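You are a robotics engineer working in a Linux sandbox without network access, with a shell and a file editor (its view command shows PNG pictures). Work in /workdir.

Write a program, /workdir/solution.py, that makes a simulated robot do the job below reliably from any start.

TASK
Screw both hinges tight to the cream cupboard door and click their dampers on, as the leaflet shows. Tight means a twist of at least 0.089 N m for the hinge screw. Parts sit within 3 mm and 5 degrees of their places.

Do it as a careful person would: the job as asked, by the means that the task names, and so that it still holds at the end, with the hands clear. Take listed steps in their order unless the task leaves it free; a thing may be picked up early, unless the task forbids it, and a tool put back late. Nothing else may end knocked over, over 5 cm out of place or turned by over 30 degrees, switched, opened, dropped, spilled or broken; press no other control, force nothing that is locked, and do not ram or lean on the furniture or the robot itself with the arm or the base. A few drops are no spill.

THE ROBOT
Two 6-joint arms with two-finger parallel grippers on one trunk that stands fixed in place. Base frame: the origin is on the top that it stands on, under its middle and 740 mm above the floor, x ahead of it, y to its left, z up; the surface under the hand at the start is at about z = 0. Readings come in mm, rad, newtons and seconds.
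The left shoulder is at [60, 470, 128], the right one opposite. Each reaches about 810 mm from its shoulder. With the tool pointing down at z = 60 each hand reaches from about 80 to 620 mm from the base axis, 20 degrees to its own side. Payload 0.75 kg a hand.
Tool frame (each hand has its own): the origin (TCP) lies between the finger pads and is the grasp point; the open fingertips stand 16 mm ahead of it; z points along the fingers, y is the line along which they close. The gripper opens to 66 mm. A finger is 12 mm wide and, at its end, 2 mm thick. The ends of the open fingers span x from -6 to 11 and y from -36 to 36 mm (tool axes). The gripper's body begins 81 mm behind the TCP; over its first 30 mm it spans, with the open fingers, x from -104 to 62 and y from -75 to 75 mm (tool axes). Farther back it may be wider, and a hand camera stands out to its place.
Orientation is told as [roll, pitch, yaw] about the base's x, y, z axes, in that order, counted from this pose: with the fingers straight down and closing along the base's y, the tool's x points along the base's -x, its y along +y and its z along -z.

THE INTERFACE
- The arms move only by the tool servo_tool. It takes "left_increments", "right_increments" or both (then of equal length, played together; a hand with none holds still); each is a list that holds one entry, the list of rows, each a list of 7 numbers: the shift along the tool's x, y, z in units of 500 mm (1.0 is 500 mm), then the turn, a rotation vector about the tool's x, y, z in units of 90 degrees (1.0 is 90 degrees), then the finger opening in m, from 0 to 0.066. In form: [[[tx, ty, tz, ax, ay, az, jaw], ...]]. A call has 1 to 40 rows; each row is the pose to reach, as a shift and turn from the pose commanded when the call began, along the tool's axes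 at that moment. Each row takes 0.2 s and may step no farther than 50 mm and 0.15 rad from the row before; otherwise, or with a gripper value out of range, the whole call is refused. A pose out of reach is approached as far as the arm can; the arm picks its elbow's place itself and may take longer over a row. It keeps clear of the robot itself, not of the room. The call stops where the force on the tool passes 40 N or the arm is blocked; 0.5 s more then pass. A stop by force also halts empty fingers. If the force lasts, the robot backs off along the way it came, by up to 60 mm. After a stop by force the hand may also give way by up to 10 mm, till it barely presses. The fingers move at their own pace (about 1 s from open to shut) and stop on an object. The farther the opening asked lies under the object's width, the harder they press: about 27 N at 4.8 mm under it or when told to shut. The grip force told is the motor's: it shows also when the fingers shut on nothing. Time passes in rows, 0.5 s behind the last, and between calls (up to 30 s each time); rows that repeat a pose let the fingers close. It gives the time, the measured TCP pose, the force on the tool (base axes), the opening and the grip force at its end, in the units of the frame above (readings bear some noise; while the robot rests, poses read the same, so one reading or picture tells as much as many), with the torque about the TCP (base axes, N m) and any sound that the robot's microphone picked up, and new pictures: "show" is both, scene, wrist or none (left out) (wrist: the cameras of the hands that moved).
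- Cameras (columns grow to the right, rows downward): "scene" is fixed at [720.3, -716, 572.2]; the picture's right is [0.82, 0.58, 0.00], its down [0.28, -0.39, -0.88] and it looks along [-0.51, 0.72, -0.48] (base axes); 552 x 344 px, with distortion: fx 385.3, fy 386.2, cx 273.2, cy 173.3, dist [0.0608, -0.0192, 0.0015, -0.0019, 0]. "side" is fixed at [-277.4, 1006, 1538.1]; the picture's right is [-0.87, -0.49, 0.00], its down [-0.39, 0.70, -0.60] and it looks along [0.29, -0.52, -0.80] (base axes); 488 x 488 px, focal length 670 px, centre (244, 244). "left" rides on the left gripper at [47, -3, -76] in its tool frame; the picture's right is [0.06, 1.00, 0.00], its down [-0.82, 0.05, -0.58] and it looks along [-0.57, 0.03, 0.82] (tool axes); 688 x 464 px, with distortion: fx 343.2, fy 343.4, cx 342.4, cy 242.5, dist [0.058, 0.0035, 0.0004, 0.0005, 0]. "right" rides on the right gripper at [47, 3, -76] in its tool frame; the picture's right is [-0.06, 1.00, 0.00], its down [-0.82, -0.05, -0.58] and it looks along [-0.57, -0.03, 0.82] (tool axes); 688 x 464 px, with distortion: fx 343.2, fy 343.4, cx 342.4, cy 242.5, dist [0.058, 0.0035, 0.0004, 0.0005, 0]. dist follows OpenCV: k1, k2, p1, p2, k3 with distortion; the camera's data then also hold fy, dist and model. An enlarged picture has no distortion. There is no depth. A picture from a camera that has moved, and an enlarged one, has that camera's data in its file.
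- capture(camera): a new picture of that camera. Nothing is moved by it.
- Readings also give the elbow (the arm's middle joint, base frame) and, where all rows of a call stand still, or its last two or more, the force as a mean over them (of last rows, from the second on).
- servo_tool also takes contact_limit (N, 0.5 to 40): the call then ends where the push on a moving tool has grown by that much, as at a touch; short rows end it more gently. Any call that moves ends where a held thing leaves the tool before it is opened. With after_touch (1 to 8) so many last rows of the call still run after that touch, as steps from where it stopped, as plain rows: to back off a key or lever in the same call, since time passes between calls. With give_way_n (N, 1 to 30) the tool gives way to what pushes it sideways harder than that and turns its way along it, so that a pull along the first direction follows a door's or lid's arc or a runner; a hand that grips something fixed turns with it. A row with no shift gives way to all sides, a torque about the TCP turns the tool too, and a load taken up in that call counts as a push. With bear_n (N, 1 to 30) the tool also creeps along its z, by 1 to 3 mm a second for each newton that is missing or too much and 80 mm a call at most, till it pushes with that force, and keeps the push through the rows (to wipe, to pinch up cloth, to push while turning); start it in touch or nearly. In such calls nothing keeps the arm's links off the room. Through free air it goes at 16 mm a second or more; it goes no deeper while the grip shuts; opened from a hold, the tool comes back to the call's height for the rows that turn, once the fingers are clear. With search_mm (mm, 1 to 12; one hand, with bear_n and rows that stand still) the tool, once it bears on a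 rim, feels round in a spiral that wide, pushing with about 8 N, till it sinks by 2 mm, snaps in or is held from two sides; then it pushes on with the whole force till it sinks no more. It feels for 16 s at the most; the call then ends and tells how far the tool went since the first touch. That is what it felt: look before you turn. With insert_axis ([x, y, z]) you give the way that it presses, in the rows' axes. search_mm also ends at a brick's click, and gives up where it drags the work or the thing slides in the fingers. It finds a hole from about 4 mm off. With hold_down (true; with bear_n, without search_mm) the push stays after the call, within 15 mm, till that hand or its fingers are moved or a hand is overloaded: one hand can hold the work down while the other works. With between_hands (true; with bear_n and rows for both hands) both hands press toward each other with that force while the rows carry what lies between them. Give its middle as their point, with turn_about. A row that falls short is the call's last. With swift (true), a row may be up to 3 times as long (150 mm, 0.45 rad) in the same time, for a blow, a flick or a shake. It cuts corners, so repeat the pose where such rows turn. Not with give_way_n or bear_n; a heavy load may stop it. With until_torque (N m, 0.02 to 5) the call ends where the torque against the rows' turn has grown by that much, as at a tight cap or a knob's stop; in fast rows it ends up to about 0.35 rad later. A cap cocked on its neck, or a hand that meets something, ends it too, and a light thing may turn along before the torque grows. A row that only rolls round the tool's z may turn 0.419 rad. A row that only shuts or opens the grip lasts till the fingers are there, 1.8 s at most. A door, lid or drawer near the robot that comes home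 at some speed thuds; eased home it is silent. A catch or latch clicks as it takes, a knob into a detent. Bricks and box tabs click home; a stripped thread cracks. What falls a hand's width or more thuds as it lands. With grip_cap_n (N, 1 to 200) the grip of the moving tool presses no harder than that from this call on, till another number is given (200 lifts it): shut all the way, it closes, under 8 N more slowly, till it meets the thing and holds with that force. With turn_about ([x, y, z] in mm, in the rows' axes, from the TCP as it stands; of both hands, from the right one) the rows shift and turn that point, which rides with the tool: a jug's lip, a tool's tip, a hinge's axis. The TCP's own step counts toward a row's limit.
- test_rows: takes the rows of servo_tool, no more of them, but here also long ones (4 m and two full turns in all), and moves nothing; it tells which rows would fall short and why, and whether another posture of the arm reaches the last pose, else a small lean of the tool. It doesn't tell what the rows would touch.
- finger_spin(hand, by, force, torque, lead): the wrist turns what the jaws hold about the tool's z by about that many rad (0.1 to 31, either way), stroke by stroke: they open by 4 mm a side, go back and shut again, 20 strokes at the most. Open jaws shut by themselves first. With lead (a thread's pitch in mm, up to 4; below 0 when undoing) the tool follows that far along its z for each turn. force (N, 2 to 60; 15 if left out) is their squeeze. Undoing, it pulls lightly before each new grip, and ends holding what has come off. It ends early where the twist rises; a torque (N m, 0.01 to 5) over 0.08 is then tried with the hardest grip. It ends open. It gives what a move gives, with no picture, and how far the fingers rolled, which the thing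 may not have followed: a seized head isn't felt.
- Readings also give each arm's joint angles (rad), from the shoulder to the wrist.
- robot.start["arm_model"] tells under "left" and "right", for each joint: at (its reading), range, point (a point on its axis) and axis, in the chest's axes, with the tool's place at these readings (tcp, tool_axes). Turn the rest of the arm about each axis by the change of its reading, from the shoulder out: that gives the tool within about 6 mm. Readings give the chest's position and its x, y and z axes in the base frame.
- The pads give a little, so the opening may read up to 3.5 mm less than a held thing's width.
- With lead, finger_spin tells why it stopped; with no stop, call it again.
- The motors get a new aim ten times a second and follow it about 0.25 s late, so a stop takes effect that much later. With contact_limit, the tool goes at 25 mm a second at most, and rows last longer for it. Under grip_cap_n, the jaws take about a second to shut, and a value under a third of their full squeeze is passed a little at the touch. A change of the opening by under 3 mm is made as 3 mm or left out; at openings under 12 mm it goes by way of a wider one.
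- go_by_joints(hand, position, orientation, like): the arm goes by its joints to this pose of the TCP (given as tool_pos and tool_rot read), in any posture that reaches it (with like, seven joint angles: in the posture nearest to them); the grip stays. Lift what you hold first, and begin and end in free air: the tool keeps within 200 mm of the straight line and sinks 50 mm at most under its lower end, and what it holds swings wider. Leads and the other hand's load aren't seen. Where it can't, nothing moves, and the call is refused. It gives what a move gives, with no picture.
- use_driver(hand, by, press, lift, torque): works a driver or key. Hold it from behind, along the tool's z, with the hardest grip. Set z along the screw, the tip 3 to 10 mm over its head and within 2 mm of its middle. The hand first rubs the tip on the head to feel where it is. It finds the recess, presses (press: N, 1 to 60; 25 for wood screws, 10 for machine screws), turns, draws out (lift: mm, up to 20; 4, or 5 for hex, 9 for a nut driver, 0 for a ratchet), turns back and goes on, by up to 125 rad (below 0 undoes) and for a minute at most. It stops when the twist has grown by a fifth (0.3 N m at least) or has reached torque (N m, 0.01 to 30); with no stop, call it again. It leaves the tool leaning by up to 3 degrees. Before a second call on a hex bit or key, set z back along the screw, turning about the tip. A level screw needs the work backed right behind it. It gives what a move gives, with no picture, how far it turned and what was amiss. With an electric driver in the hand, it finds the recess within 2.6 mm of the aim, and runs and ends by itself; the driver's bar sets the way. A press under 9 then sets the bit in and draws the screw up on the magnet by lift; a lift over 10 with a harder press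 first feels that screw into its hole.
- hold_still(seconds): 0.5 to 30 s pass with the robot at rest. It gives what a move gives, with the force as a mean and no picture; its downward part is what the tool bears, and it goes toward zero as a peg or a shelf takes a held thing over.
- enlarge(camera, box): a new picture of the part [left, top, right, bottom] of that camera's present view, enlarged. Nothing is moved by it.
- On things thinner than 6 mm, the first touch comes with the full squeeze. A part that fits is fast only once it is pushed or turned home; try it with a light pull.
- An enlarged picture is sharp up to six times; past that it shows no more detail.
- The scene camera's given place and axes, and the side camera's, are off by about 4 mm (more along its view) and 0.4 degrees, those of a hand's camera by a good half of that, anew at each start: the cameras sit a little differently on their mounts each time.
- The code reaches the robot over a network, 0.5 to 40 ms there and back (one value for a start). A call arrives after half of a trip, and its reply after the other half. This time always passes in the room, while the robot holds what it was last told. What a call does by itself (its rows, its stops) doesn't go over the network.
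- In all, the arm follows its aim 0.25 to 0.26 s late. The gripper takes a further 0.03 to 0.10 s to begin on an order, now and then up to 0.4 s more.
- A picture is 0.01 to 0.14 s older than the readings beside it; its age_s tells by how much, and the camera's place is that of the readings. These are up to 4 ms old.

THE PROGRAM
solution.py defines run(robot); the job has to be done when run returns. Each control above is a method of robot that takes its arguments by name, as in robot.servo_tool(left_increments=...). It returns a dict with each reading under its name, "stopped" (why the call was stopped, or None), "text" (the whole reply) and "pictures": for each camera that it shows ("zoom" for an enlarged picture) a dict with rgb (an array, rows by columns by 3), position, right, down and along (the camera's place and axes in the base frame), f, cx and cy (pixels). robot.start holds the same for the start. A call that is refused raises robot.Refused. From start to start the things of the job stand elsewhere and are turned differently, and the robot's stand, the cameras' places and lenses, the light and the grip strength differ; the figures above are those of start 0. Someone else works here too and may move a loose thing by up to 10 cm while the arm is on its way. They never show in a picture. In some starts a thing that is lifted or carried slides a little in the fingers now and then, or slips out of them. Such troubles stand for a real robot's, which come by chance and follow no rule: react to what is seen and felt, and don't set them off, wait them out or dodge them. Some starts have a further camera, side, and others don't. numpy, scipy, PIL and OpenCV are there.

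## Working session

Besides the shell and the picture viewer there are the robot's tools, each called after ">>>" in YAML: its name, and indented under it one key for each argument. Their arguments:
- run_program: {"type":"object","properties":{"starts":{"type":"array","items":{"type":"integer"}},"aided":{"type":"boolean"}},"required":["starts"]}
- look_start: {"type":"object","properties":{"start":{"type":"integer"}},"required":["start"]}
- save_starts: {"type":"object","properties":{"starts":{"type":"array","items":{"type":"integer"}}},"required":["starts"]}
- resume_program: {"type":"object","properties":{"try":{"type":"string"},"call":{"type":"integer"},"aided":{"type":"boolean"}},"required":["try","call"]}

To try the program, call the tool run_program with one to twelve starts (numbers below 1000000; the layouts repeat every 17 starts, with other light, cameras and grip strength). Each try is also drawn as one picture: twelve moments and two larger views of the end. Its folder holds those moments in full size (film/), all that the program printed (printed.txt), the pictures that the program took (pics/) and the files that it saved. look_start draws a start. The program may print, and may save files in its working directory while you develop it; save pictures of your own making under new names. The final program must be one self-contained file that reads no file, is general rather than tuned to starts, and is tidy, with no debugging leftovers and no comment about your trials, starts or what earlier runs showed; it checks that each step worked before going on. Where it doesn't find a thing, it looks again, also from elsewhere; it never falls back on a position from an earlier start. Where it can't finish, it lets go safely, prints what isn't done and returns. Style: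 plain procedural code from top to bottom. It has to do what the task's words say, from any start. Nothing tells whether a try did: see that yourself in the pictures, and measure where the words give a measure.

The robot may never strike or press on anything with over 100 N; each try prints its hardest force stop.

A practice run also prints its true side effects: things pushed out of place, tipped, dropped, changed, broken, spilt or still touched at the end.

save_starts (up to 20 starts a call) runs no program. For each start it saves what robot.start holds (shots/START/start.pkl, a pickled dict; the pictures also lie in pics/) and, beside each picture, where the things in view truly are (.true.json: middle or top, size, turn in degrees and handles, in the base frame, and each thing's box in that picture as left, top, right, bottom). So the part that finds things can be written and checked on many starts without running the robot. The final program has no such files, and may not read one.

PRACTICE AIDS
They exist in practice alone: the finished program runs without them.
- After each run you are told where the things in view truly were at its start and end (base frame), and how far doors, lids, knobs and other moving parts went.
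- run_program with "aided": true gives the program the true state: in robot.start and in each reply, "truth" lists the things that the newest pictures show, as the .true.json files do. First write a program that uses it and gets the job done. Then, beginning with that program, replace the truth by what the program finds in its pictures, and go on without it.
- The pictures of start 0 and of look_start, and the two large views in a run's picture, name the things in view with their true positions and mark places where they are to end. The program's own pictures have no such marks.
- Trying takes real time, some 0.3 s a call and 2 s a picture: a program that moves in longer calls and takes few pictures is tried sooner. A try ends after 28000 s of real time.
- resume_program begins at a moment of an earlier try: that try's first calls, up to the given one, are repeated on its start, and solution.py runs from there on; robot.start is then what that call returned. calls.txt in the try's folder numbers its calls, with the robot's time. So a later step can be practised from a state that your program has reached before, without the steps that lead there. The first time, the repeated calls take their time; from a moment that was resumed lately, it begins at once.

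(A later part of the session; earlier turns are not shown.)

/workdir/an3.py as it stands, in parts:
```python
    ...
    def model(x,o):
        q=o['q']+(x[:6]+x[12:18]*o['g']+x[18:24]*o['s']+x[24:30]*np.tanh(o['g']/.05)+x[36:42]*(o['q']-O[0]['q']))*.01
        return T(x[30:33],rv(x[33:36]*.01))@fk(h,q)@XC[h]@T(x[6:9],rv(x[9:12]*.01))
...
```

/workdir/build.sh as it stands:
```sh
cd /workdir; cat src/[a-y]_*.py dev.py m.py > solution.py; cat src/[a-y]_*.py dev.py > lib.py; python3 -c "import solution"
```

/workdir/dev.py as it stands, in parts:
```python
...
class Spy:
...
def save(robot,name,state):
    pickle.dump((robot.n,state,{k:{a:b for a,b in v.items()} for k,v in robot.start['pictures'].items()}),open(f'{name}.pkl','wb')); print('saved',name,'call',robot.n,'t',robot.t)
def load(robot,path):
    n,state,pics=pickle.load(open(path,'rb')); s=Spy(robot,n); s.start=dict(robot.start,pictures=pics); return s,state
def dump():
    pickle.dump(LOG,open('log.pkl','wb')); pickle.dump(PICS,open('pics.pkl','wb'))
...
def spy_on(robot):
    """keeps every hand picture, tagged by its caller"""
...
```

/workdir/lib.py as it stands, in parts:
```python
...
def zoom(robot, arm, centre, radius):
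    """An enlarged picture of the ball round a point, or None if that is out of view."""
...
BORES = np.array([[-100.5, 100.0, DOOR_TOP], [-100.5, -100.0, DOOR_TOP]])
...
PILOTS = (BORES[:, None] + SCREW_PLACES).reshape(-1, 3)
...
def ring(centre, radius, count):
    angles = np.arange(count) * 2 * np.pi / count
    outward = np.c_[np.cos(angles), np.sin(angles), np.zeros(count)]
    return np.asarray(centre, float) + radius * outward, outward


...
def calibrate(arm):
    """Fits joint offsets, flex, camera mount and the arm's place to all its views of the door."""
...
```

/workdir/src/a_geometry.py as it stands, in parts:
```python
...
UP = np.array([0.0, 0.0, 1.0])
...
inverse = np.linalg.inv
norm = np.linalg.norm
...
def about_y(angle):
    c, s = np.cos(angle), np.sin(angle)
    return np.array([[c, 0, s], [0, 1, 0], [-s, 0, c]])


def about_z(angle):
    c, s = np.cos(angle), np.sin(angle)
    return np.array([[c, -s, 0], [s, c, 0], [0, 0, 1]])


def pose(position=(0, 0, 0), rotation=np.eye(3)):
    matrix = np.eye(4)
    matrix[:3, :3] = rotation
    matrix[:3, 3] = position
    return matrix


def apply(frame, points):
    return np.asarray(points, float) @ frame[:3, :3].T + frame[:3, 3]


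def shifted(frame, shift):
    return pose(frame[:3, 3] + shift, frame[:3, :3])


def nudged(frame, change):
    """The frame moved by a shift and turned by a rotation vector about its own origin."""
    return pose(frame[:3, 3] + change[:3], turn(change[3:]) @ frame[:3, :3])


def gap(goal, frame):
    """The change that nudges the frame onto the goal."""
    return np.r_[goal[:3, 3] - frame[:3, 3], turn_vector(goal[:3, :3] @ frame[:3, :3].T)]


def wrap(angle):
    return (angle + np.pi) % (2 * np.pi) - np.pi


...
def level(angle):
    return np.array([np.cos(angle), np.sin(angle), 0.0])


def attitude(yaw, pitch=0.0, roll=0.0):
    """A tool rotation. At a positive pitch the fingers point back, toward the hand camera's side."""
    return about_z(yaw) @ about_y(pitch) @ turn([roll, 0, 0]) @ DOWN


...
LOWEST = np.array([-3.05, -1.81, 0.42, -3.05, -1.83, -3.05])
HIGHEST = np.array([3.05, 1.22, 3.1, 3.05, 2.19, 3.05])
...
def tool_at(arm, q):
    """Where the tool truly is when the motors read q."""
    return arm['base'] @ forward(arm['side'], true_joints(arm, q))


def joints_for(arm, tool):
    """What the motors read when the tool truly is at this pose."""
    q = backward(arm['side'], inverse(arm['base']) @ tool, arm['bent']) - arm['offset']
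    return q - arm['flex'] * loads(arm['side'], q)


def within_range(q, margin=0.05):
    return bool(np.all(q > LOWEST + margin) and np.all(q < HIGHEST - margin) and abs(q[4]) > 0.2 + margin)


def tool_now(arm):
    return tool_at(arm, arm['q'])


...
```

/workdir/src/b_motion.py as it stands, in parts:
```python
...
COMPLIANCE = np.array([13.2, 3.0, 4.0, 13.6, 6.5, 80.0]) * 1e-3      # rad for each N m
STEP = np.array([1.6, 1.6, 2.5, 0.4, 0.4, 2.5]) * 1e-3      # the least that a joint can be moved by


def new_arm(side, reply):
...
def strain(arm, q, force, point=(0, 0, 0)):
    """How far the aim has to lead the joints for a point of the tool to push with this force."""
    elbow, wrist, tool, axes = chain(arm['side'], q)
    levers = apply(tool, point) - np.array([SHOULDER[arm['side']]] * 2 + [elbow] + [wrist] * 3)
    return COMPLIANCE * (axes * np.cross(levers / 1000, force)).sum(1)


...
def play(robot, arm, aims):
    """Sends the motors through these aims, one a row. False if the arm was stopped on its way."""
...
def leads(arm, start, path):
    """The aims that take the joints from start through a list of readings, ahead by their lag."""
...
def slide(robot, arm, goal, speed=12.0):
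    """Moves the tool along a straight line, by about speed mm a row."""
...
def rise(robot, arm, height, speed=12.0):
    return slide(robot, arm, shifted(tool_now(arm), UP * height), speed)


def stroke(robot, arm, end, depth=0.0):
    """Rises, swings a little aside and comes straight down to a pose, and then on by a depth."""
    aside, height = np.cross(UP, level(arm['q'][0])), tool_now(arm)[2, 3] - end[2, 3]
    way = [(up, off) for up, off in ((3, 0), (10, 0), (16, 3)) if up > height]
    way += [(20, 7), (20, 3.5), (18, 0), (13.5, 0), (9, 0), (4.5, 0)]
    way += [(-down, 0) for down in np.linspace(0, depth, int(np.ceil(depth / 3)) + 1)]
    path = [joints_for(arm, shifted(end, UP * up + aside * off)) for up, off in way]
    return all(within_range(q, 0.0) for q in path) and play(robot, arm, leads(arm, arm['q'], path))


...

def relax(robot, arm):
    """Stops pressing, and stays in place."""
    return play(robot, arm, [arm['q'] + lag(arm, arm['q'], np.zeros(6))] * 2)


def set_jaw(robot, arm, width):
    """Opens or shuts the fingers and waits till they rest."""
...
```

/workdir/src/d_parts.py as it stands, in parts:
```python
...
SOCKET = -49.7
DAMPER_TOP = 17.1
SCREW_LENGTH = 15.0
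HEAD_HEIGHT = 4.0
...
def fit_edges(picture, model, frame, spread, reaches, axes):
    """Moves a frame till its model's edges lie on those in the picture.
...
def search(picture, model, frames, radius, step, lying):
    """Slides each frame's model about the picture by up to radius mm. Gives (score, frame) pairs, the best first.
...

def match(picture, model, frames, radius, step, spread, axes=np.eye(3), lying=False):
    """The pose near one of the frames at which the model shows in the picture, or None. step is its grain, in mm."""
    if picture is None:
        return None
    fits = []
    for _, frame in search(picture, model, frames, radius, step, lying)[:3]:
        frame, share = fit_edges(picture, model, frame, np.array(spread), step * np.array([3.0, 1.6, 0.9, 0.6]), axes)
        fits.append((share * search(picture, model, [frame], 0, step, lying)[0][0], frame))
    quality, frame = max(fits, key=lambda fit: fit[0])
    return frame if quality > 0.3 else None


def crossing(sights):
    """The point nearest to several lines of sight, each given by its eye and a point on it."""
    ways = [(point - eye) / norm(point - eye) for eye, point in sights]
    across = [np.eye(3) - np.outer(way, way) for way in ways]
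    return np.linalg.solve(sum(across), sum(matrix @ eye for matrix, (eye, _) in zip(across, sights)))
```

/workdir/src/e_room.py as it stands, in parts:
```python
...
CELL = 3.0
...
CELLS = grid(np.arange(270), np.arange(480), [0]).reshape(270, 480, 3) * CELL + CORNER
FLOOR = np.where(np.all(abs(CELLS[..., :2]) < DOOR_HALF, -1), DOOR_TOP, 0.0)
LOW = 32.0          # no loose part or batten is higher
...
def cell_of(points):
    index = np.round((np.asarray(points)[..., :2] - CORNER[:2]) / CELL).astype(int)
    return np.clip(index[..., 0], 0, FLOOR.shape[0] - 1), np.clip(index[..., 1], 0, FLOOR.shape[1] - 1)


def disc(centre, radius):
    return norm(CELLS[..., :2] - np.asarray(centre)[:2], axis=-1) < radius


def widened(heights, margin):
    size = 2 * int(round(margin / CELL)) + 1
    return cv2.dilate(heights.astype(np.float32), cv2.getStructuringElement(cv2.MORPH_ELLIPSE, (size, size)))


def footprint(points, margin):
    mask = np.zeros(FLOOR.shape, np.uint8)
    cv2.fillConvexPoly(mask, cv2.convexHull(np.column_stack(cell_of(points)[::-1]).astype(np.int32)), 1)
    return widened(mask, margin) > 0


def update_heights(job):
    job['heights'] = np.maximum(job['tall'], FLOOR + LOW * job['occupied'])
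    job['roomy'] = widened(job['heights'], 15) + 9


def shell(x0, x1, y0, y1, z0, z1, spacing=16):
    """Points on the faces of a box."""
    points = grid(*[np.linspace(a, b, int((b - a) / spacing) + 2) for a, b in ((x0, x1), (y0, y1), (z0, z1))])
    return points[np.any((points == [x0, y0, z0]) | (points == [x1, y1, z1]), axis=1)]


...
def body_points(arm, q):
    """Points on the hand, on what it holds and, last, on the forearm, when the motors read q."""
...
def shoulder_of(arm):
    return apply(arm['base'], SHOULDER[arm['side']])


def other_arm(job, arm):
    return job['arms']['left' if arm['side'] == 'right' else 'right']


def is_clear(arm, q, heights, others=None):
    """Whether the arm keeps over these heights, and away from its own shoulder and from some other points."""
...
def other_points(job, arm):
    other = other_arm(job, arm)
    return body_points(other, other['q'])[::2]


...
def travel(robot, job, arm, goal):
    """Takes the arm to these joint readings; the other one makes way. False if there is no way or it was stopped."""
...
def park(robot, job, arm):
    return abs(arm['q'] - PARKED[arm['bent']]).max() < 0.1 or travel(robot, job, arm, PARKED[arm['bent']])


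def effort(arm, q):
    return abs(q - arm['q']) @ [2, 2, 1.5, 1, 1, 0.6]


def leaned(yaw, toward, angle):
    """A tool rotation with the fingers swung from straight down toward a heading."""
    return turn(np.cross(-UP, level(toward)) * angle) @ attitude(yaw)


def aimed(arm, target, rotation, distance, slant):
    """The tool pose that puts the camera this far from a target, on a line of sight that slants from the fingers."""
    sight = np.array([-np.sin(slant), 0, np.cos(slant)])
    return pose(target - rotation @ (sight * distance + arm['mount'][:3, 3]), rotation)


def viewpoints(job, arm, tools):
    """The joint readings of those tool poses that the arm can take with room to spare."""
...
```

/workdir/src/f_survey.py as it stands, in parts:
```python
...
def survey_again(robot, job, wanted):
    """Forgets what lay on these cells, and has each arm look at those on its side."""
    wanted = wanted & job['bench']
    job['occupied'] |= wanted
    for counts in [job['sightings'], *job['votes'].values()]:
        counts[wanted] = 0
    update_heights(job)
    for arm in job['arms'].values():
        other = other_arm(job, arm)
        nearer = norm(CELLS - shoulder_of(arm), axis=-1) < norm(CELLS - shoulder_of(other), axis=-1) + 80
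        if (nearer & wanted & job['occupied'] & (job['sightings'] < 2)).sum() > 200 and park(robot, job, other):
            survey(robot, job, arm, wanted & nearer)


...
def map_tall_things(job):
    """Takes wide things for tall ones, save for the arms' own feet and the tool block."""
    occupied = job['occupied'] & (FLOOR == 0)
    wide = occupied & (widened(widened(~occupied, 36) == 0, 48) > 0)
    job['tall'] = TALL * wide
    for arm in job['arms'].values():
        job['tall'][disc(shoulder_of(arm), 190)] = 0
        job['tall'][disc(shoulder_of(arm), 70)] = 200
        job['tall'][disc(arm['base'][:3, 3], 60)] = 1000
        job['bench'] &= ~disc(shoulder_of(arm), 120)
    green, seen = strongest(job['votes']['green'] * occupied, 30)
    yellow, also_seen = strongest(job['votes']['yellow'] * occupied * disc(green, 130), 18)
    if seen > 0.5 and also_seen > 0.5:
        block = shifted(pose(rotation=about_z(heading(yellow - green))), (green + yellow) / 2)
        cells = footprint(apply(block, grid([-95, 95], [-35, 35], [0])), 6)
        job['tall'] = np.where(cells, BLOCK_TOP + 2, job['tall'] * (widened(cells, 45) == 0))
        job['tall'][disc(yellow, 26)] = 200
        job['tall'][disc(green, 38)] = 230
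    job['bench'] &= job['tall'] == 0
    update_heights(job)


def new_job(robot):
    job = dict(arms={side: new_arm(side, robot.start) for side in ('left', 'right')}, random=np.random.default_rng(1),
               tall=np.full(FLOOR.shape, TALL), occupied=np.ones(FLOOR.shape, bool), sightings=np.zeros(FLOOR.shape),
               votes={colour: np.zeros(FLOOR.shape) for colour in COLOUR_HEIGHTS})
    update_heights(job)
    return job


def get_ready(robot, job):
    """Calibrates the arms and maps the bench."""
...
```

```bash
cd /workdir && python3 - <<'E'
s=open('src/b_motion.py').read()
a=s.index("def stroke("); b=s.index("def relax(")
s=s[:a]+'''def stroke(arm, end, depth):
    """The aims that rise, swing a little aside and come straight down to a pose, and those that go on by a depth."""
    aside, height = np.cross(UP, level(arm['q'][0])), tool_now(arm)[2, 3] - end[2, 3]
    way = [(up, off) for up, off in ((3, 0), (10, 0), (16, 3)) if up > height]
    way += [(20, 7), (20, 3.5), (18, 0), (13.5, 0), (9, 0), (4.5, 0), (0, 0)]
    beyond = [(-down, 0) for down in np.linspace(0, depth, int(depth / 2.5) + 2)[1:]]
    path = [joints_for(arm, shifted(end, UP * up + aside * off)) for up, off in way + beyond]
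    aims = leads(arm, arm['q'], path) if all(within_range(q, 0.0) for q in path) else []
    return aims[:len(way)], aims[len(way):]


def hover(robot, arm, goal, point, tolerance, depth):
    """Comes down on the goal again and again till a point of the tool is right over its place.

    The joints stick and slip on short ways, but end alike after like strokes.
    Gives the aims that go on down by the depth, or None if the arm can't get there.
    """
    correction, hub = np.zeros(6), pose(point)
    for attempt, gain in enumerate((0.8, 0.6, 0.4, 0.3, 0.3, 0.3, 0.3, 0.3)):
        approach, plunge = stroke(arm, nudged(goal @ hub, correction) @ inverse(hub), depth)
        if not approach or not play(robot, arm, approach):
            return None
        miss = gap(goal @ hub, tool_now(arm) @ hub)
        if norm(miss[:2]) < tolerance * (1 + 0.15 * attempt) and abs(miss[2]) < tolerance + 1:
            break
        correction = np.clip(correction + miss * gain, -DRIFT_LIMIT, DRIFT_LIMIT)
    return plunge


'''+s[b:]
s=s.replace("      # the least that a joint can be moved by\n","      # the least that a joint can be moved by\nDRIFT_LIMIT = np.array([8, 8, 6, 0.05, 0.05, 0.05])\n")
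open('src/b_motion.py','w').write(s)

s=open('src/d_parts.py').read()
a=s.index("def match("); b=s.index("def crossing(")
s=s[:a]+'''def best_fit(picture, model, frames, radius, step, spread, axes, lying):
    """How well the model fits the picture near one of the frames at best, and its pose there."""
    fits = []
    for _, frame in search(picture, model, frames, radius, step, lying)[:3]:
        frame, share = fit_edges(picture, model, frame, np.array(spread), step * np.array([3.0, 1.6, 0.9, 0.6]), axes)
        fits.append((share * search(picture, model, [frame], 0, step, lying)[0][0], frame))
    return max(fits, key=lambda fit: fit[0])


def match(picture, model, frames, radius, step, spread, axes=np.eye(3), lying=False):
    """The pose near one of the frames at which the model shows in the picture, or None. step is its grain, in mm."""
    if picture is None:
        return None
    quality, frame = best_fit(picture, model, frames, radius, step, spread, axes, lying)
    return frame if quality > 0.2 else None


'''+s[b:]
open('src/d_parts.py','w').write(s)

s=open('src/e_room.py').read()
s=s.replace("    job['roomy'] = widened(job['heights'], 15) + 9\n","    job['roomy'] = np.maximum(widened(job['heights'], 15), LOW) + 8\n")
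s=s.replace('''    job['heights'] = np.maximum(job['tall'], FLOOR + LOW * job['occupied'])''','''    job['heights'] = np.maximum(job['tall'], FLOOR + LOW * job['occupied'])''')
s+='''

def in_sight(job, arm, eye, target):
    """Whether neither the things on the bench nor the other arm come between an eye and a target."""
    line = np.linspace(eye, target + (eye - target) * 50 / norm(eye - target), 30)
    return np.all(line[:, 2] > job['heights'][cell_of(line)]) and cdist(line, other_points(job, arm)).min() > 22


def watch_posts(job, arm, target, distances, steepest, flattest):
    """Joint readings from which the camera sees a target, each with its line of sight, between two angles from the vertical."""
    random, posts = job['random'], []
    tools = (aimed(arm, target, leaned(*random.uniform(-np.pi, np.pi, 2), random.uniform(0, 1.2)),
                   random.uniform(*distances), random.uniform(0.27, 0.45)) for _ in range(4000))
    tools = (tool for tool in tools
             if steepest < np.arccos(direction(apply(tool, arm['mount'][:3, 3]) - target)[2]) < flattest)
    for q in itertools.islice(viewpoints(job, arm, tools), 60):
        eye = apply(tool_at(arm, q), arm['mount'][:3, 3])
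        if in_sight(job, arm, eye, target):
            posts.append((q, target - eye))
    return posts
'''
open('src/e_room.py','w').write(s)

s=open('src/a_geometry.py').read()
s=s.replace('''def wrap(angle):''','''def direction(vector):
    return vector / norm(vector)


def wrap(angle):''')
open('src/a_geometry.py','w').write(s)

s=open('src/f_survey.py').read()
s=s.replace('''    job['bench'] &= job['tall'] == 0
    update_heights(job)
''','''    door_rims = (widened(FLOOR, 10) > 0) & (widened(FLOOR == 0, 10) > 0) | disc(BORES[0], 31) | disc(BORES[1], 31)
    job['occupied'] &= ~door_rims
    job['bench'] &= (job['tall'] == 0) & ~door_rims
    update_heights(job)
''')
open('src/f_survey.py','w').write(s)
E
cat > src/g_find.py <<'E'
# ---------------------------------------------------------------- the kinds of parts, and finding them

LYING_SCREW = about_y(np.radians(-81))


def screw_grip(pitch):
    """The tool's pose on the head of a lying screw, with the fingertips just on the table."""
    return pose([0, 0, 1.4], LYING_SCREW.T @ attitude(np.pi, pitch)) @ pose([-1, 0, -11.8 - 2.6 * abs(pitch)])


def side_grips(point, pitches):
    return [pose(point, attitude(yaw, pitch)) for pitch in pitches for yaw in (np.pi, 0)]


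def probes(*radii):
    """The offsets at which a place is tried, the likeliest first."""
    return np.vstack([np.zeros((1, 3))] + [ring([0, 0, 0], radius, 6)[0][[0, 3, 1, 4, 2, 5]] for radius in radii])


# For each kind: its shape and how it rests; the grain of its fit; its grips, the best first; its width in the fingers and
# their opening; how far over its place it is lined up, how exactly, and by how much it may stand proud once it is in.
HINGE = dict(name='hinge', model=hinge_model, fitted_model=hinge_model, colour='metal', size=108, patch=60, grain=2.0,
             hull=np.vstack([shell(-18, 19, -32, 32, -2, 0), shell(-16, 16, -16, 16, -14, -2), shell(-88, -14, -8, 8, 2, 16)]),
             rests=[pose([0, 0, 17], about_y(-0.21)), pose([0, 0, 14])], wobble=[2, 0.05, 0.08],
             grips=side_grips([-35, 0, 17], (0, 0.3, -0.3, 0.55, -0.55)), width=16.2, opening=38, touch=0,
             turns=[0], lead_in=14, accuracy=0.6, play=1.8, probes=probes(1.2))
SCREW = dict(name='screw', model=screw_model, fitted_model=started_model, colour='metal', size=20, patch=15, grain=0.6,
             hull=shell(-4, 4, -4, 4, -SCREW_LENGTH, HEAD_HEIGHT),
             rests=[pose([0, 0, 4.4], LYING_SCREW)], wobble=[0.4, 0.08, 0.08],
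             grips=[screw_grip(pitch) for pitch in (0.61, 0.66, 0.56, 0.3, 0, -0.3)], width=7.9, opening=20, touch=3,
             turns=np.arange(30) * np.pi / 15, lead_in=8, accuracy=0.4, play=1.4, probes=probes(0.9, 1.6))
DAMPER = dict(name='damper', model=damper_model, fitted_model=damper_model, colour='orange', size=56, patch=27, grain=1.2,
              hull=shell(-21, 34, -11, 11, 0, DAMPER_TOP), rests=[pose()], wobble=[0.8, 0.02, 0.02],
              grips=side_grips([0, 0, 21], (0, 0.25, -0.25, 0.5, -0.5)), width=22.3, opening=42, touch=0,
              turns=[0], lead_in=10, accuracy=0.5, play=1.5, probes=probes(1.3))


def resting(place, yaw, rest):
    return pose(place * [1, 1, 0] + UP * FLOOR[cell_of(place)], about_z(yaw)) @ rest


def middle_of(kind, frame):
    return apply(frame, (kind['hull'].min(0) + kind['hull'].max(0)) / 2)


def lying_spread(kind):
    return [5, 5, *kind['wobble'], 0.15]


def hint(job, kind):
    """The likeliest place on the map for a loose part of this kind that has not been tried, or None."""
    seen = np.clip(job['votes'][kind['colour']] / 2, 0, 1) * job['occupied'] * job['bench']
    size = int(kind['patch'] / CELL) | 1
    alone = 1 - cv2.blur(job['occupied'].astype(np.float32), (3 * size, 3 * size))
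    score = cv2.blur(seen.astype(np.float32), (size, size)) * (alone if kind is SCREW else 1) * ~job['tried']
    return CELLS[np.unravel_index(score.argmax(), score.shape)] if score.max() > 0.12 else None


def inspect(robot, job, kind, place, radius):
    """Looks from above for a part that lies within a radius of a place. Gives its pose, or None."""
    target = resting(place, 0, pose([0, 0, 8]))[:3, 3]
    near = 140 + kind['size'] + radius / 2
    frames = [resting(place, yaw, rest) for yaw in np.arange(0, 2 * np.pi, 6 * kind['grain'] / kind['size']) for rest in kind['rests']]
    for arm in sorted(job['arms'].values(), key=lambda arm: norm(shoulder_of(arm) - target)):
        arm['jaw'] = 66.0
        park(robot, job, other_arm(job, arm))
        posts = watch_posts(job, arm, target, (near, near + 30), 0, 0.3) or watch_posts(job, arm, target, (near, near + 90), 0, 0.7)
        if posts and travel(robot, job, arm, min((q for q, _ in posts), key=lambda q: effort(arm, q))):
            picture = zoom(robot, arm, target, radius + 0.7 * kind['size'])
            return match(picture, kind['model'], frames, radius, kind['grain'], lying_spread(kind), lying=True)
    return None


def find_part(robot, job, kind):
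    """The pose of a loose part of this kind. The bench is surveyed anew when the map's hints run out."""
    for attempt in range(3):
        if attempt:
            survey_again(robot, job, job['bench'])
        for _ in range(8):
            place = hint(job, kind)
            if place is None:
                break
            job['tried'] |= disc(place, kind['patch'])
            frame = inspect(robot, job, kind, place, 8 + 0.4 * kind['size'])
            if frame is not None and job['bench'][cell_of(apply(frame, kind['hull']))].any():
                return frame
    return None


def mark(job, kind, frame, there):
    """Enters a loose part in the map, or wipes its colour from it."""
    cells = footprint(apply(frame, kind['hull']), 5 if there else 12)
    job['votes'][kind['colour']][cells] = 3 * there
    job['occupied'] |= cells & there
    update_heights(job)


def mark_fitted(job, kind, frame):
    for point in apply(frame, kind['hull']):
        cells = disc(point, 9)
        job['tall'][cells] = np.maximum(job['tall'][cells], point[2])
    cells = footprint(apply(frame, kind['hull']), 4)
    job['occupied'] &= ~cells
    job['bench'] &= ~cells
    update_heights(job)
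E
cat > src/h_handle.py <<'E'
# ---------------------------------------------------------------- choosing grips

APPROACH = 40.0         # the height over a grip from which a hand looks at it


def crowding(job, arm, tool, jaw):
    """How awkward this pose is for the hand, by its joints and the things about; infinite if it can't be taken."""
    q, raised = joints_for(arm, tool), joints_for(arm, shifted(tool, UP * APPROACH))
    if not (within_range(q, 0.09) and within_range(raised, 0.06)) or abs(q - raised).max() > 0.6:
        return np.inf
    hand = dict(arm, jaw=jaw, load=None)
    points = body_points(hand, q)
    finger_ends = norm(points - tool[:3, 3], axis=1) < jaw / 2 + 25
    depths = job['heights'][cell_of(points)] - points[:, 2]
    if depths[~finger_ends].max() > -3 or not is_clear(hand, q, np.maximum(job['tall'], FLOOR) - 3):
        return np.inf
    near_misses = np.clip(job['padded'][cell_of(points)] + 6 - points[:, 2], 0, 10)[~finger_ends]
    limits = np.r_[q - LOWEST, HIGHEST - q, abs(q[4]) - 0.2]
    return 0.01 * np.maximum(depths[finger_ends], 0).sum() + 0.02 * near_misses.sum() + 20 * np.maximum(0.3 - limits, 0).sum()


def best_place(job, arm, kind, grip, slot):
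    """The cost and pose of the easiest way in which the arm can set a part into a slot with this grip."""
    places = [slot @ pose(rotation=about_z(angle)) for angle in kind['turns']]
    return min(((crowding(job, arm, place @ grip, kind['opening']), place) for place in places), key=lambda way: way[0])


def list_ways(job, kind, slots):
    """For each arm and grip that can fill one of the slots, the earlier the better: cost, arm, grip and slot."""
    ways = []
    for arm, (rank, grip) in itertools.product(job['arms'].values(), enumerate(kind['grips'])):
        costs = [best_place(job, arm, kind, grip, slot)[0] + 0.7 * rank + 10 * order for order, slot in enumerate(slots)]
        if min(costs) < np.inf:
            ways.append((min(costs), arm, grip, int(np.argmin(costs))))
    return ways


def direct_way(job, kind, frame, ways):
    """The cheapest of the ways for a part that lies at this pose."""
    ways = [(cost + crowding(job, arm, frame @ grip, kind['opening']), arm, grip, slot) for cost, arm, grip, slot in ways]
    return min(ways + [(np.inf, None, None, None)], key=lambda way: way[0])


def relay_way(job, kind, frame, takers, ways):
    """Cost, arm, grip and a free spot where one of the takers can lay the part down so that it can be fitted from there."""
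    free = job['bench'] & (widened(job['occupied'] | ~job['bench'], 14 + kind['size'] / 8) == 0)
    cells, best = CELLS[free], (np.inf, None, None, None)
    nearness = np.exp(-norm(cells - middle_of(kind, frame), axis=1) / (3 * kind['size'] + 60))
    found = 0
    for place in job['random'].choice(cells, 1500, p=nearness / nearness.sum()) if len(cells) else []:
        spot = resting(place, job['random'].uniform(-np.pi, np.pi), kind['rests'][0])
        if not free[cell_of(apply(spot, kind['hull']))].all():
            continue
        cost = direct_way(job, kind, spot, ways)[0] + norm((spot - frame)[:3, 3]) / 100 + FLOOR[cell_of(place)] / 9
        for first_cost, arm, grip in takers if cost < np.inf else []:
            total = cost + first_cost + crowding(job, arm, spot @ grip, kind['opening'])
            best = min(best, (total, arm, grip, spot), key=lambda way: way[0])
        found += cost < np.inf and best[0] < np.inf
        if found > 40:
            break
    return best


# ---------------------------------------------------------------- picking up and laying down


def holding(arm):
    return arm['load'] is not None and abs(arm['width'] - arm['load']['width']) < 1.5 + 0.08 * arm['load']['width']


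def check_grip(robot, arm):
    """Measures how the load sits in the fingers. False if it doesn't show there."""
    if not holding(arm):
        return False
    kind, tool = arm['load'], tool_now(arm)
    frames = [tool @ pose([0, 0, 10], about_y(angle)) @ pose([0, 0, -10]) @ arm['held'] for angle in (0, -0.12, 0.12, -0.25, 0.25)]
    picture = zoom(robot, arm, middle_of(kind, frames[0]), 0.55 * kind['size'] + 4)
    found = match(picture, kind['model'], frames, 6, 0.5 * kind['grain'], kind['slack'], tool[:3, :3])
    if found is not None:
        arm['held'] = inverse(tool) @ found
    return found is not None


def let_go(robot, arm, height=APPROACH):
    """Opens the fingers without a jerk and takes the hand up and away."""
    opening, arm['load'], arm['weight'] = arm['load']['opening'], None, 0.0
    relax(robot, arm)
    set_jaw(robot, arm, opening)
    rise(robot, arm, height, 8)
    set_jaw(robot, arm, 66)


def pick(robot, job, arm, kind, frame, grip):
    """Takes up the part that was seen at this pose. False if it is no longer there or the grip fails."""
    arm['jaw'] = 66.0
    if not travel(robot, job, arm, joints_for(arm, shifted(frame @ grip, UP * APPROACH))):
        return False
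    picture = zoom(robot, arm, middle_of(kind, frame), 0.55 * kind['size'] + 10)
    frame = match(picture, kind['model'], [frame], 10, 0.7 * kind['grain'], lying_spread(kind), lying=True)
    if frame is None:
        return False
    arm['jaw'], above = kind['opening'], 6 + kind['lead_in'] / 2
    plunge = hover(robot, arm, shifted(frame @ grip, UP * above), [0, 0, 12], 2 * kind['accuracy'], above + kind['touch'])
    arm['load'], arm['held'] = kind, inverse(grip)
    if plunge and play(robot, arm, plunge):
        set_jaw(robot, arm, 0)
    if not holding(arm):
        let_go(robot, arm)
        return False
    mark(job, kind, frame, False)
    rise(robot, arm, 28, 6)
    check_grip(robot, arm)
    return True


def carry(robot, job, arm, place):
    """Takes the load to a pose and measures its grip there."""
    return holding(arm) and travel(robot, job, arm, joints_for(arm, place @ inverse(arm['held']))) and check_grip(robot, arm)


def lay_down(robot, job, arm, ways):
    """Lays the load on a free spot from which it can be fitted. Gives its pose there, or None if it was lost."""
    kind, spot = arm['load'], None
    for _ in range(3):
        if holding(arm):
            spot = relay_way(job, kind, tool_now(arm) @ arm['held'], [(0, arm, inverse(arm['held']))], ways)[3]
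        if spot is not None and holding(arm):
            carry(robot, job, arm, shifted(spot, UP * 25))
            if norm(gap(spot, tool_now(arm) @ arm['held'])[:2]) < 20 + 0.2 * kind['size']:
                break
    if holding(arm):
        here = tool_now(arm) @ arm['held']
        if spot is None or not within_range(joints_for(arm, spot @ inverse(arm['held'])), 0.0):
            points = np.vstack([apply(here, kind['hull']), body_points(arm, arm['q'])])
            spot = shifted(here, -UP * (points[:, 2] - np.maximum(FLOOR, job['tall'])[cell_of(points)]).min())
        slide(robot, arm, shifted(spot @ inverse(arm['held']), -UP * 2.5), 6)
    placed = holding(arm)
    let_go(robot, arm, APPROACH if placed else 5)
    if placed:
        mark(job, kind, spot, True)
    return spot if placed else None


# ---------------------------------------------------------------- fitting parts


def press_till_snap(robot, arm, point, forces):
    """Pushes a point of the tool down harder and harder till something is heard to snap in."""
    aim = arm['aim']
    for force in forces:
        if 'snap' in arm['heard'] or not play(robot, arm, [aim + strain(arm, arm['q'], -UP * f, point) for f in (force - 2, force, force)]):
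            break
    return 'snap' in arm['heard']


def seat(robot, job, arm, slot):
    """Brings the load over a slot and sets it in, a little off the middle if it stays out. The fingers stay shut."""
    kind = arm['load']
    cost, place = best_place(job, arm, kind, inverse(arm['held']), slot)
    if cost == np.inf or not carry(robot, job, arm, shifted(place, [25 * (kind is SCREW), 0, 30])):
        return False
    for offset in kind['probes']:
        for _ in range(3):
            if crowding(job, arm, place @ inverse(arm['held']), kind['opening']) == np.inf:
                return False
            point = apply(arm['held'], kind['nose'])
            goal = shifted(place, offset + UP * kind['lead_in']) @ inverse(arm['held'])
            plunge = hover(robot, arm, goal, point, kind['accuracy'], kind['lead_in'] + 3.5)
            if not plunge or not check_grip(robot, arm):
                return False
            if norm(apply(arm['held'], kind['nose']) - point) < 2 * kind['accuracy']:
                break
        arm['heard'] = ''
        play(robot, arm, plunge)
        proud = apply(tool_now(arm) @ arm['held'], kind['nose'])[2] - apply(place, kind['nose'])[2]
        if holding(arm) and (proud < kind['play'] or kind is DAMPER and proud < 6):
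            return kind is not DAMPER or press_till_snap(robot, arm, point, (6, 10, 14, 18)) or True
        rise(robot, arm, kind['lead_in'], 5)
        if not check_grip(robot, arm):
            return False
    return False


def fitted(robot, arm, kind, slot):
    """The pose of a part near its slot, as the hand over it sees it, and whether it is in."""
    picture = zoom(robot, arm, middle_of(kind, slot), 0.55 * kind['size'] + 10)
    frame = match(picture, kind['fitted_model'], [slot], 5, 0.6 * kind['grain'], [2, 2, 2, 0.06, 0.06, 0.06])
    return frame, frame is not None and norm(gap(slot, frame)[:3]) < 2.5 and norm(gap(slot, frame)[3:]) < (0.25 if kind is SCREW else 0.07)


def install(robot, job, kind, slots):
    """Fills the slots with loose parts of a kind. Gives the slots that stay empty."""
    slots, frame = list(slots), None
    job['tried'][:] = False
    for _ in range(5 * len(slots) + 4):
        if not slots:
            break
        frame = find_part(robot, job, kind) if frame is None else frame
        if frame is None:
            break
        ways = list_ways(job, kind, slots)
        cost, arm, grip, index = direct_way(job, kind, frame, ways)
        if arm is None or cost == np.inf:
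            takers = [(crowding(job, arm, frame @ grip, kind['opening']) + 0.7 * rank, arm, grip)
                      for arm in job['arms'].values() for rank, grip in enumerate(kind['grips'])]
            cost, arm, grip, _ = relay_way(job, kind, frame, [taker for taker in takers if taker[0] < np.inf], ways)
            index = None
        if cost == np.inf:
            frame = None
            continue
        park(robot, job, other_arm(job, arm))
        if not pick(robot, job, arm, kind, frame, grip):
            survey_again(robot, job, disc(middle_of(kind, frame), 110 + kind['size'] / 2))
            frame = None
        elif index is not None and seat(robot, job, arm, slots[index]):
            let_go(robot, arm)
            frame, done = fitted(robot, arm, kind, slots[index])
            if done:
                mark_fitted(job, kind, slots.pop(index))
                frame = None
        else:
            frame = lay_down(robot, job, arm, ways)
            if frame is None:
                survey_again(robot, job, disc(tool_now(arm)[:3, 3], 150))
    return slots
E
python3 - <<'E'
s=open('/workdir/src/g_find.py').read()
s=s.replace("turns=[0], lead_in=14,","slack=[3, 0.6, 3, 0.015, 0.1, 0.015], nose=[0, 0, -14], turns=[0], lead_in=14,")
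s=s.replace("turns=np.arange(30) * np.pi / 15, lead_in=8,","slack=[1, 0.6, 0.5, 0.06, 0.1, 0.06], nose=[0, 0, -SCREW_LENGTH], turns=np.arange(30) * np.pi / 15, lead_in=8,")
s=s.replace("turns=[0], lead_in=10,","slack=[3, 0.6, 2, 0.015, 0.08, 0.015], nose=[0, 0, 0], turns=[0], lead_in=10,")
open('/workdir/src/g_find.py','w').write(s)
s=open('/workdir/src/e_room.py').read()
s=s.replace("    job['roomy'] = np.maximum(widened(job['heights'], 15), LOW) + 8\n","    job['padded'] = widened(job['heights'], 15)\n    job['roomy'] = np.maximum(job['padded'], LOW) + 8\n")
open('/workdir/src/e_room.py','w').write(s)
s=open('/workdir/src/f_survey.py').read()
s=s.replace("    job['occupied'] |= wanted\n","    job['occupied'] |= wanted\n    job['tried'] &= ~wanted\n")
s=s.replace("               votes={colour","               tried=np.zeros(FLOOR.shape, bool), votes={colour")
open('/workdir/src/f_survey.py','w').write(s)
E
cat >> dev.py <<'E'
def show(v):
    if isinstance(v,np.ndarray) and v.shape==(4,4): return '<%s z%s x%s>'%(v[:3,3].round(1),v[:3,2],v[:3,0])
    if isinstance(v,dict): return v.get('name') or v.get('side','job')[0]
    if isinstance(v,(tuple,list)): return '('+' '.join(show(x) for x in v[:5])+')' if len(v)<6 else '[%d]'%len(v)
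    if isinstance(v,(float,np.floating)): return '%.2f'%v
    return str(v)
OUT=[]
def note(*a): OUT.append(' '.join(x if isinstance(x,str) else show(x) for x in a))
def trace(robot):
    """logs the main steps to trace.txt"""
    g=globals()
    def wrap_(name,after):
        if name not in g: return
        f=g[name]
        def w(*a,**k):
            n=robot.n; r=f(*a,**k); x=after(r,*a,**k)
            if x is not None: note('%d-%d'%(n,robot.n),name,*x)
            return r
        g[name]=w
    def fit_note(r,p,model,frames,radius,step,spread,axes,lying):
        if PICS: PICS[-1].setdefault('fits',[]).append((model.__name__,r[0],r[1],frames[0]))
        return model.__name__,'q',r[0],r[1],'d',gap(r[1],frames[0])[:3] if len(frames)<8 else ''
    wrap_('best_fit',fit_note)
    wrap_('hint',lambda r,j,k:(k,r))
    wrap_('survey_again',lambda r,*a:('',))
    wrap_('travel',lambda r,ro,j,a,q:None if r else ('FAILED',a,q,a['reply']['stopped']))
    wrap_('play',lambda r,ro,a,aims:None if r else ('STOP',a,a['reply']['stopped'],[k for k in a['reply'] if 'reach' in k],apply(tool_now(a),[0,0,16]),a['width']))
    wrap_('hover',lambda r,ro,a,goal,pt,*x:(a,r is not None,'at',apply(tool_now(a),pt),'miss',apply(tool_now(a),pt)-apply(goal,pt)))
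    wrap_('check_grip',lambda r,ro,a:(a,r,'w',a['width'],a.get('held'),'nose',apply(a['held'],a['load']['nose']) if a['load'] else ''))
    wrap_('pick',lambda r,ro,j,a,k,f,gr:(a,k,r,f,'w',a['width']))
    wrap_('relay_way',lambda r,*a:(r[0],r[1],r[3]))
    wrap_('lay_down',lambda r,*a:(r,))
    wrap_('seat',lambda r,ro,j,a,s:(a,r,s[:3,3],a['heard'],tool_now(a)@a['held']))
    wrap_('rise',lambda r,ro,a,h,*x:None)
    wrap_('fitted',lambda r,*a:(r[1],))
    wrap_('install',lambda r,ro,j,k,s:(k,'left',len(r),'t',robot.t))
    play0=g['play']
    import sys
    def play1(ro,a,aims):
        r=play0(ro,a,aims); who=sys._getframe(1).f_code.co_name
        if who in ('seat','pick','press_till_snap','feed','put_back'):
            note(str(robot.n),'  play in',who,'nose',apply(tool_now(a)@a['held'],a['load']['nose']),'tips',apply(tool_now(a),[0,0,16]),'F',a['reply'][a['side']+'_ft_force'],a['heard'])
        return r
    g['play']=play1
def rekind(job):
    for a in job['arms'].values():
        if a['load']: a['load']=globals()[a['load']['name'].upper()]
def run(robot):
    robot=Spy(robot); spy_on(robot); trace(robot)
    try: main(robot)
    finally: dump(); open('trace.txt','w').write('\n'.join(OUT)+'\n')
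E
python3 - <<'E'
s=open('/workdir/dev.py').read()
s=s.replace("def load(robot,path):\n    n,state,pics=pickle.load(open(path,'rb')); s=Spy(robot,n); s.start=dict(robot.start,pictures=pics); return s,state","def load(robot,path):\n    n,state,pics=pickle.load(open(path,'rb')); robot.n=n; robot.start=dict(robot.start,pictures=pics); return state")
open('/workdir/dev.py','w').write(s)
E
cat > m.py <<'E'
HINGE_SLOTS=[pose(b+UP*2.8) for b in BORES[::-1]]
SCREW_SLOTS=[pose(p+UP*12.6) for p in PILOTS]
DAMPER_SLOTS=[h@pose([SOCKET,0,10.8]) for h in HINGE_SLOTS]
def main(robot):
    job=new_job(robot)
    print('ready',get_ready(robot,job),[(len(a['views']),round(calibrate(a),2)) for a in job['arms'].values()])
    save(robot,'cal',job)
    if install(robot,job,HINGE,HINGE_SLOTS): return
    save(robot,'hinges',job)
    if install(robot,job,SCREW,SCREW_SLOTS): return
    save(robot,'screws',job)
E
sh build.sh; cat > t.py <<'E'
from viz import *
import time
for s in (0,1,2,4,5,7):
    j=pickle.load(open(f'/tmp/j{s}.pkl','rb')); j['tried']=np.zeros(FLOOR.shape,bool); map_tall_things(j)
    for kind in (HINGE,DAMPER,SCREW):
        j['tried'][:]=False; out=[]
        for k in range(7):
            p=hint(j,kind)
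            if p is None: break
            j['tried']|=disc(p,kind['patch']); out.append(p[:2])
        print(s,kind['name'],*out)
    t=time.time(); w=list_ways(j,HINGE,[pose(b+UP*2.8) for b in BORES[::-1]]); print([(round(c,1),a['side'][0],i) for c,a,g,i in w],time.time()-t)
    t=time.time(); w=list_ways(j,SCREW,[pose(p+UP*12.6) for p in PILOTS]); print([(round(c,1),a['side'][0],i) for c,a,g,i in w],time.time()-t)
E
python3 t.py
```

```text
0 hinge [-288. -669.] [-348. -684.] [-282.  207.] [-90. 372.] [-318.  255.] [-408. -693.] [-228. -666.]
0 damper [-15. 237.] [183. 237.] [162. 255.] [  6. 219.] [189. 264.] [201. 216.] [ 12. 246.]
0 screw [-171.  -33.] [-258. -429.] [-309. -204.] [-303. -318.] [-171.  228.] [-15. 378.] [-288.  150.]
[(np.float64(0.0), 'l', 0), (np.float64(0.7), 'l', 0), (np.float64(1.4), 'l', 0), (np.float64(2.3), 'l', 0), (np.float64(3.0), 'l', 0), (np.float64(3.5), 'l', 0), (np.float64(4.2), 'l', 0), (np.float64(14.9), 'l', 1), (np.float64(15.8), 'l', 1), (np.float64(6.3), 'l', 0), (np.float64(0.0), 'r', 0), (np.float64(0.7), 'r', 0), (np.float64(1.4), 'r', 0), (np.float64(2.1), 'r', 0), (np.float64(2.8), 'r', 0), (np.float64(3.5), 'r', 0), (np.float64(4.2), 'r', 0), (np.float64(4.9), 'r', 0), (np.float64(5.6), 'r', 0), (np.float64(6.3), 'r', 0)] 0.027864933013916016
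[(np.float64(0.0), 'l', 0), (np.float64(0.7), 'l', 0), (np.float64(1.4), 'l', 0), (np.float64(2.2), 'l', 0), (np.float64(1.1), 'r', 0), (np.float64(2.5), 'r', 0), (np.float64(2.1), 'r', 0), (np.float64(5.6), 'r', 0)] 0.5366442203521729
1 hinge [-138.  363.] [-279.   -3.] [-186.  399.] [ -45. -237.] [-54. 456.] [-309.  -57.]
1 damper [132. 291.] [-48. 450.] [153. 273.] [-30. 471.] [-54. 423.] [111. 309.] [159. 300.]
1 screw [-294. -126.] [-285.  -66.] [-222. -222.] [-243. -288.] [-114. -228.] [-207.  402.] [-288.  -24.]
[(np.float64(10.0), 'l', 1), (np.float64(10.7), 'l', 1), (np.float64(11.4), 'l', 1), (np.float64(12.1), 'l', 1), (np.float64(12.8), 'l', 1), (np.float64(13.5), 'l', 1), (np.float64(14.2), 'l', 1), (np.float64(14.9), 'l', 1), (np.float64(15.6), 'l', 1), (np.float64(16.3), 'l', 1), (np.float64(0.0), 'r', 0), (np.float64(0.7), 'r', 0), (np.float64(1.4), 'r', 0), (np.float64(2.1), 'r', 0), (np.float64(2.8), 'r', 0), (np.float64(3.5), 'r', 0), (np.float64(4.2), 'r', 0), (np.float64(5.0), 'r', 0), (np.float64(5.6), 'r', 0), (np.float64(6.3), 'r', 0)] 0.024815082550048828
[(np.float64(0.0), 'l', 0), (np.float64(0.7), 'l', 0), (np.float64(1.4), 'l', 0), (np.float64(2.2), 'l', 0), (np.float64(0.0), 'r', 0), (np.float64(0.7), 'r', 0), (np.float64(1.4), 'r', 0), (np.float64(4.8), 'r', 0)] 0.5585761070251465
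2 hinge [-249.  294.] [-12. 396.] [ 39. 429.] [-198.  327.]
2 damper [-249.   48.] [-24. 237.] [-243.   75.] [-24. 210.] [-222.   57.] [-162. -330.] [-141. -312.]
2 screw [-291. -102.] [-240. -381.] [ 60. 420.] [-174.  -12.] [ -18. -489.] [ 36. 414.] [-18. 369.]
[(np.float64(10.0), 'l', 1), (np.float64(10.7), 'l', 1), (np.float64(11.4), 'l', 1), (np.float64(12.1), 'l', 1), (np.float64(12.8), 'l', 1), (np.float64(13.5), 'l', 1), (np.float64(14.2), 'l', 1), (np.float64(14.9), 'l', 1), (np.float64(15.6), 'l', 1), (np.float64(16.3), 'l', 1), (np.float64(0.0), 'r', 0), (np.float64(0.7), 'r', 0), (np.float64(1.4), 'r', 0), (np.float64(2.1), 'r', 0), (np.float64(2.8), 'r', 0), (np.float64(3.5), 'r', 0), (np.float64(4.2), 'r', 0), (np.float64(4.9), 'r', 0), (np.float64(5.6), 'r', 0), (np.float64(6.3), 'r', 0)] 0.02551436424255371
[(np.float64(0.0), 'l', 0), (np.float64(0.7), 'l', 0), (np.float64(1.4), 'l', 0), (np.float64(2.2), 'l', 0), (np.float64(0.0), 'r', 0), (np.float64(0.7), 'r', 0), (np.float64(1.4), 'r', 0), (np.float64(3.8), 'r', 0)] 0.5609455108642578
4 hinge [-201.  249.] [-129.  372.] [-78. 339.] [-153.  213.] [-177.  -18.]
4 damper [ 72. 285.] [-39. 258.] [-57. 237.] [ 48. 270.]
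4 screw [-153.  -42.] [-183.    3.] [-279. -192.] [-231. -402.] [-48. 342.] [-132.  213.] [-225.  225.]
[(np.float64(10.0), 'l', 1), (np.float64(10.7), 'l', 1), (np.float64(11.4), 'l', 1), (np.float64(12.1), 'l', 1), (np.float64(12.8), 'l', 1), (np.float64(13.5), 'l', 1), (np.float64(14.2), 'l', 1), (np.float64(14.9), 'l', 1), (np.float64(15.6), 'l', 1), (np.float64(16.3), 'l', 1), (np.float64(0.1), 'r', 0), (np.float64(0.8), 'r', 0), (np.float64(1.5), 'r', 0), (np.float64(2.2), 'r', 0), (np.float64(2.9), 'r', 0), (np.float64(3.6), 'r', 0), (np.float64(4.3), 'r', 0), (np.float64(5.0), 'r', 0), (np.float64(5.7), 'r', 0), (np.float64(6.4), 'r', 0)] 0.024618864059448242
[(np.float64(0.0), 'l', 0), (np.float64(0.7), 'l', 0), (np.float64(1.4), 'l', 0), (np.float64(2.4), 'l', 0), (np.float64(0.0), 'r', 0), (np.float64(0.7), 'r', 0), (np.float64(1.4), 'r', 0), (np.float64(4.8), 'r', 0)] 0.5417146682739258
5 hinge [ -12. -561.] [-324.  165.] [-225.  291.] [-273.  132.] [ 117. -159.] [-192.  342.] [ -48. -513.]
5 damper [ -3. 264.] [ 93. 234.] [ 75. 255.] [ -6. 291.] [-192. -132.] [  0. 237.] [114. 216.]
5 screw [-210.  363.] [-171. -165.] [-231. -399.] [-162. -408.] [-297.  -36.] [-213.  348.] [ 138. -147.]
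[(np.float64(10.0), 'l', 1), (np.float64(10.7), 'l', 1), (np.float64(11.4), 'l', 1), (np.float64(12.1), 'l', 1), (np.float64(12.8), 'l', 1), (np.float64(13.5), 'l', 1), (np.float64(14.2), 'l', 1), (np.float64(14.9), 'l', 1), (np.float64(15.6), 'l', 1), (np.float64(16.3), 'l', 1), (np.float64(0.0), 'r', 0), (np.float64(0.7), 'r', 0), (np.float64(1.4), 'r', 0), (np.float64(2.1), 'r', 0), (np.float64(2.8), 'r', 0), (np.float64(3.5), 'r', 0), (np.float64(4.2), 'r', 0), (np.float64(4.9), 'r', 0), (np.float64(5.6), 'r', 0), (np.float64(6.3), 'r', 0)] 0.024315595626831055
[(np.float64(0.0), 'l', 0), (np.float64(0.7), 'l', 0), (np.float64(1.4), 'l', 0), (np.float64(2.2), 'l', 0), (np.float64(0.0), 'r', 0), (np.float64(0.7), 'r', 0), (np.float64(1.4), 'r', 0), (np.float64(4.4), 'r', 0)] 0.5379171371459961
7 hinge [-225.  225.] [-54. 336.] [-189.  177.] [  3. 312.] [-189.  273.]
7 damper [195. 390.] [117. 234.] [123. 261.] [213. 411.] [174. 372.] [111. 207.] [144. 240.]
7 screw [-309. -144.] [-249.   60.] [-252.  -75.] [ -15. -255.] [ 24. 330.] [-18. 333.] [-177.  156.]
[(np.float64(10.0), 'l', 1), (np.float64(10.7), 'l', 1), (np.float64(11.4), 'l', 1), (np.float64(12.1), 'l', 1), (np.float64(12.8), 'l', 1), (np.float64(13.5), 'l', 1), (np.float64(14.2), 'l', 1), (np.float64(14.9), 'l', 1), (np.float64(15.6), 'l', 1), (np.float64(16.3), 'l', 1), (np.float64(0.0), 'r', 0), (np.float64(0.7), 'r', 0), (np.float64(1.4), 'r', 0), (np.float64(2.1), 'r', 0), (np.float64(2.8), 'r', 0), (np.float64(3.5), 'r', 0), (np.float64(4.2), 'r', 0), (np.float64(4.9), 'r', 0), (np.float64(5.6), 'r', 0), (np.float64(6.3), 'r', 0)] 0.024242162704467773
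[(np.float64(0.0), 'l', 0), (np.float64(0.7), 'l', 0), (np.float64(1.4), 'l', 0), (np.float64(2.2), 'l', 0), (np.float64(0.0), 'r', 0), (np.float64(0.7), 'r', 0), (np.float64(1.4), 'r', 0), (np.float64(4.1), 'r', 0)] 0.5500385761260986
```

```bash
cd /workdir && sed -i "s/ \* (alone if kind is SCREW else 1) \* ~job\['tried'\]/ * alone * ~job['tried']/; s/score.max() > 0.12 else None/score.max() > 0.08 else None/" src/g_find.py && sh build.sh
```

```text
(no output)
```

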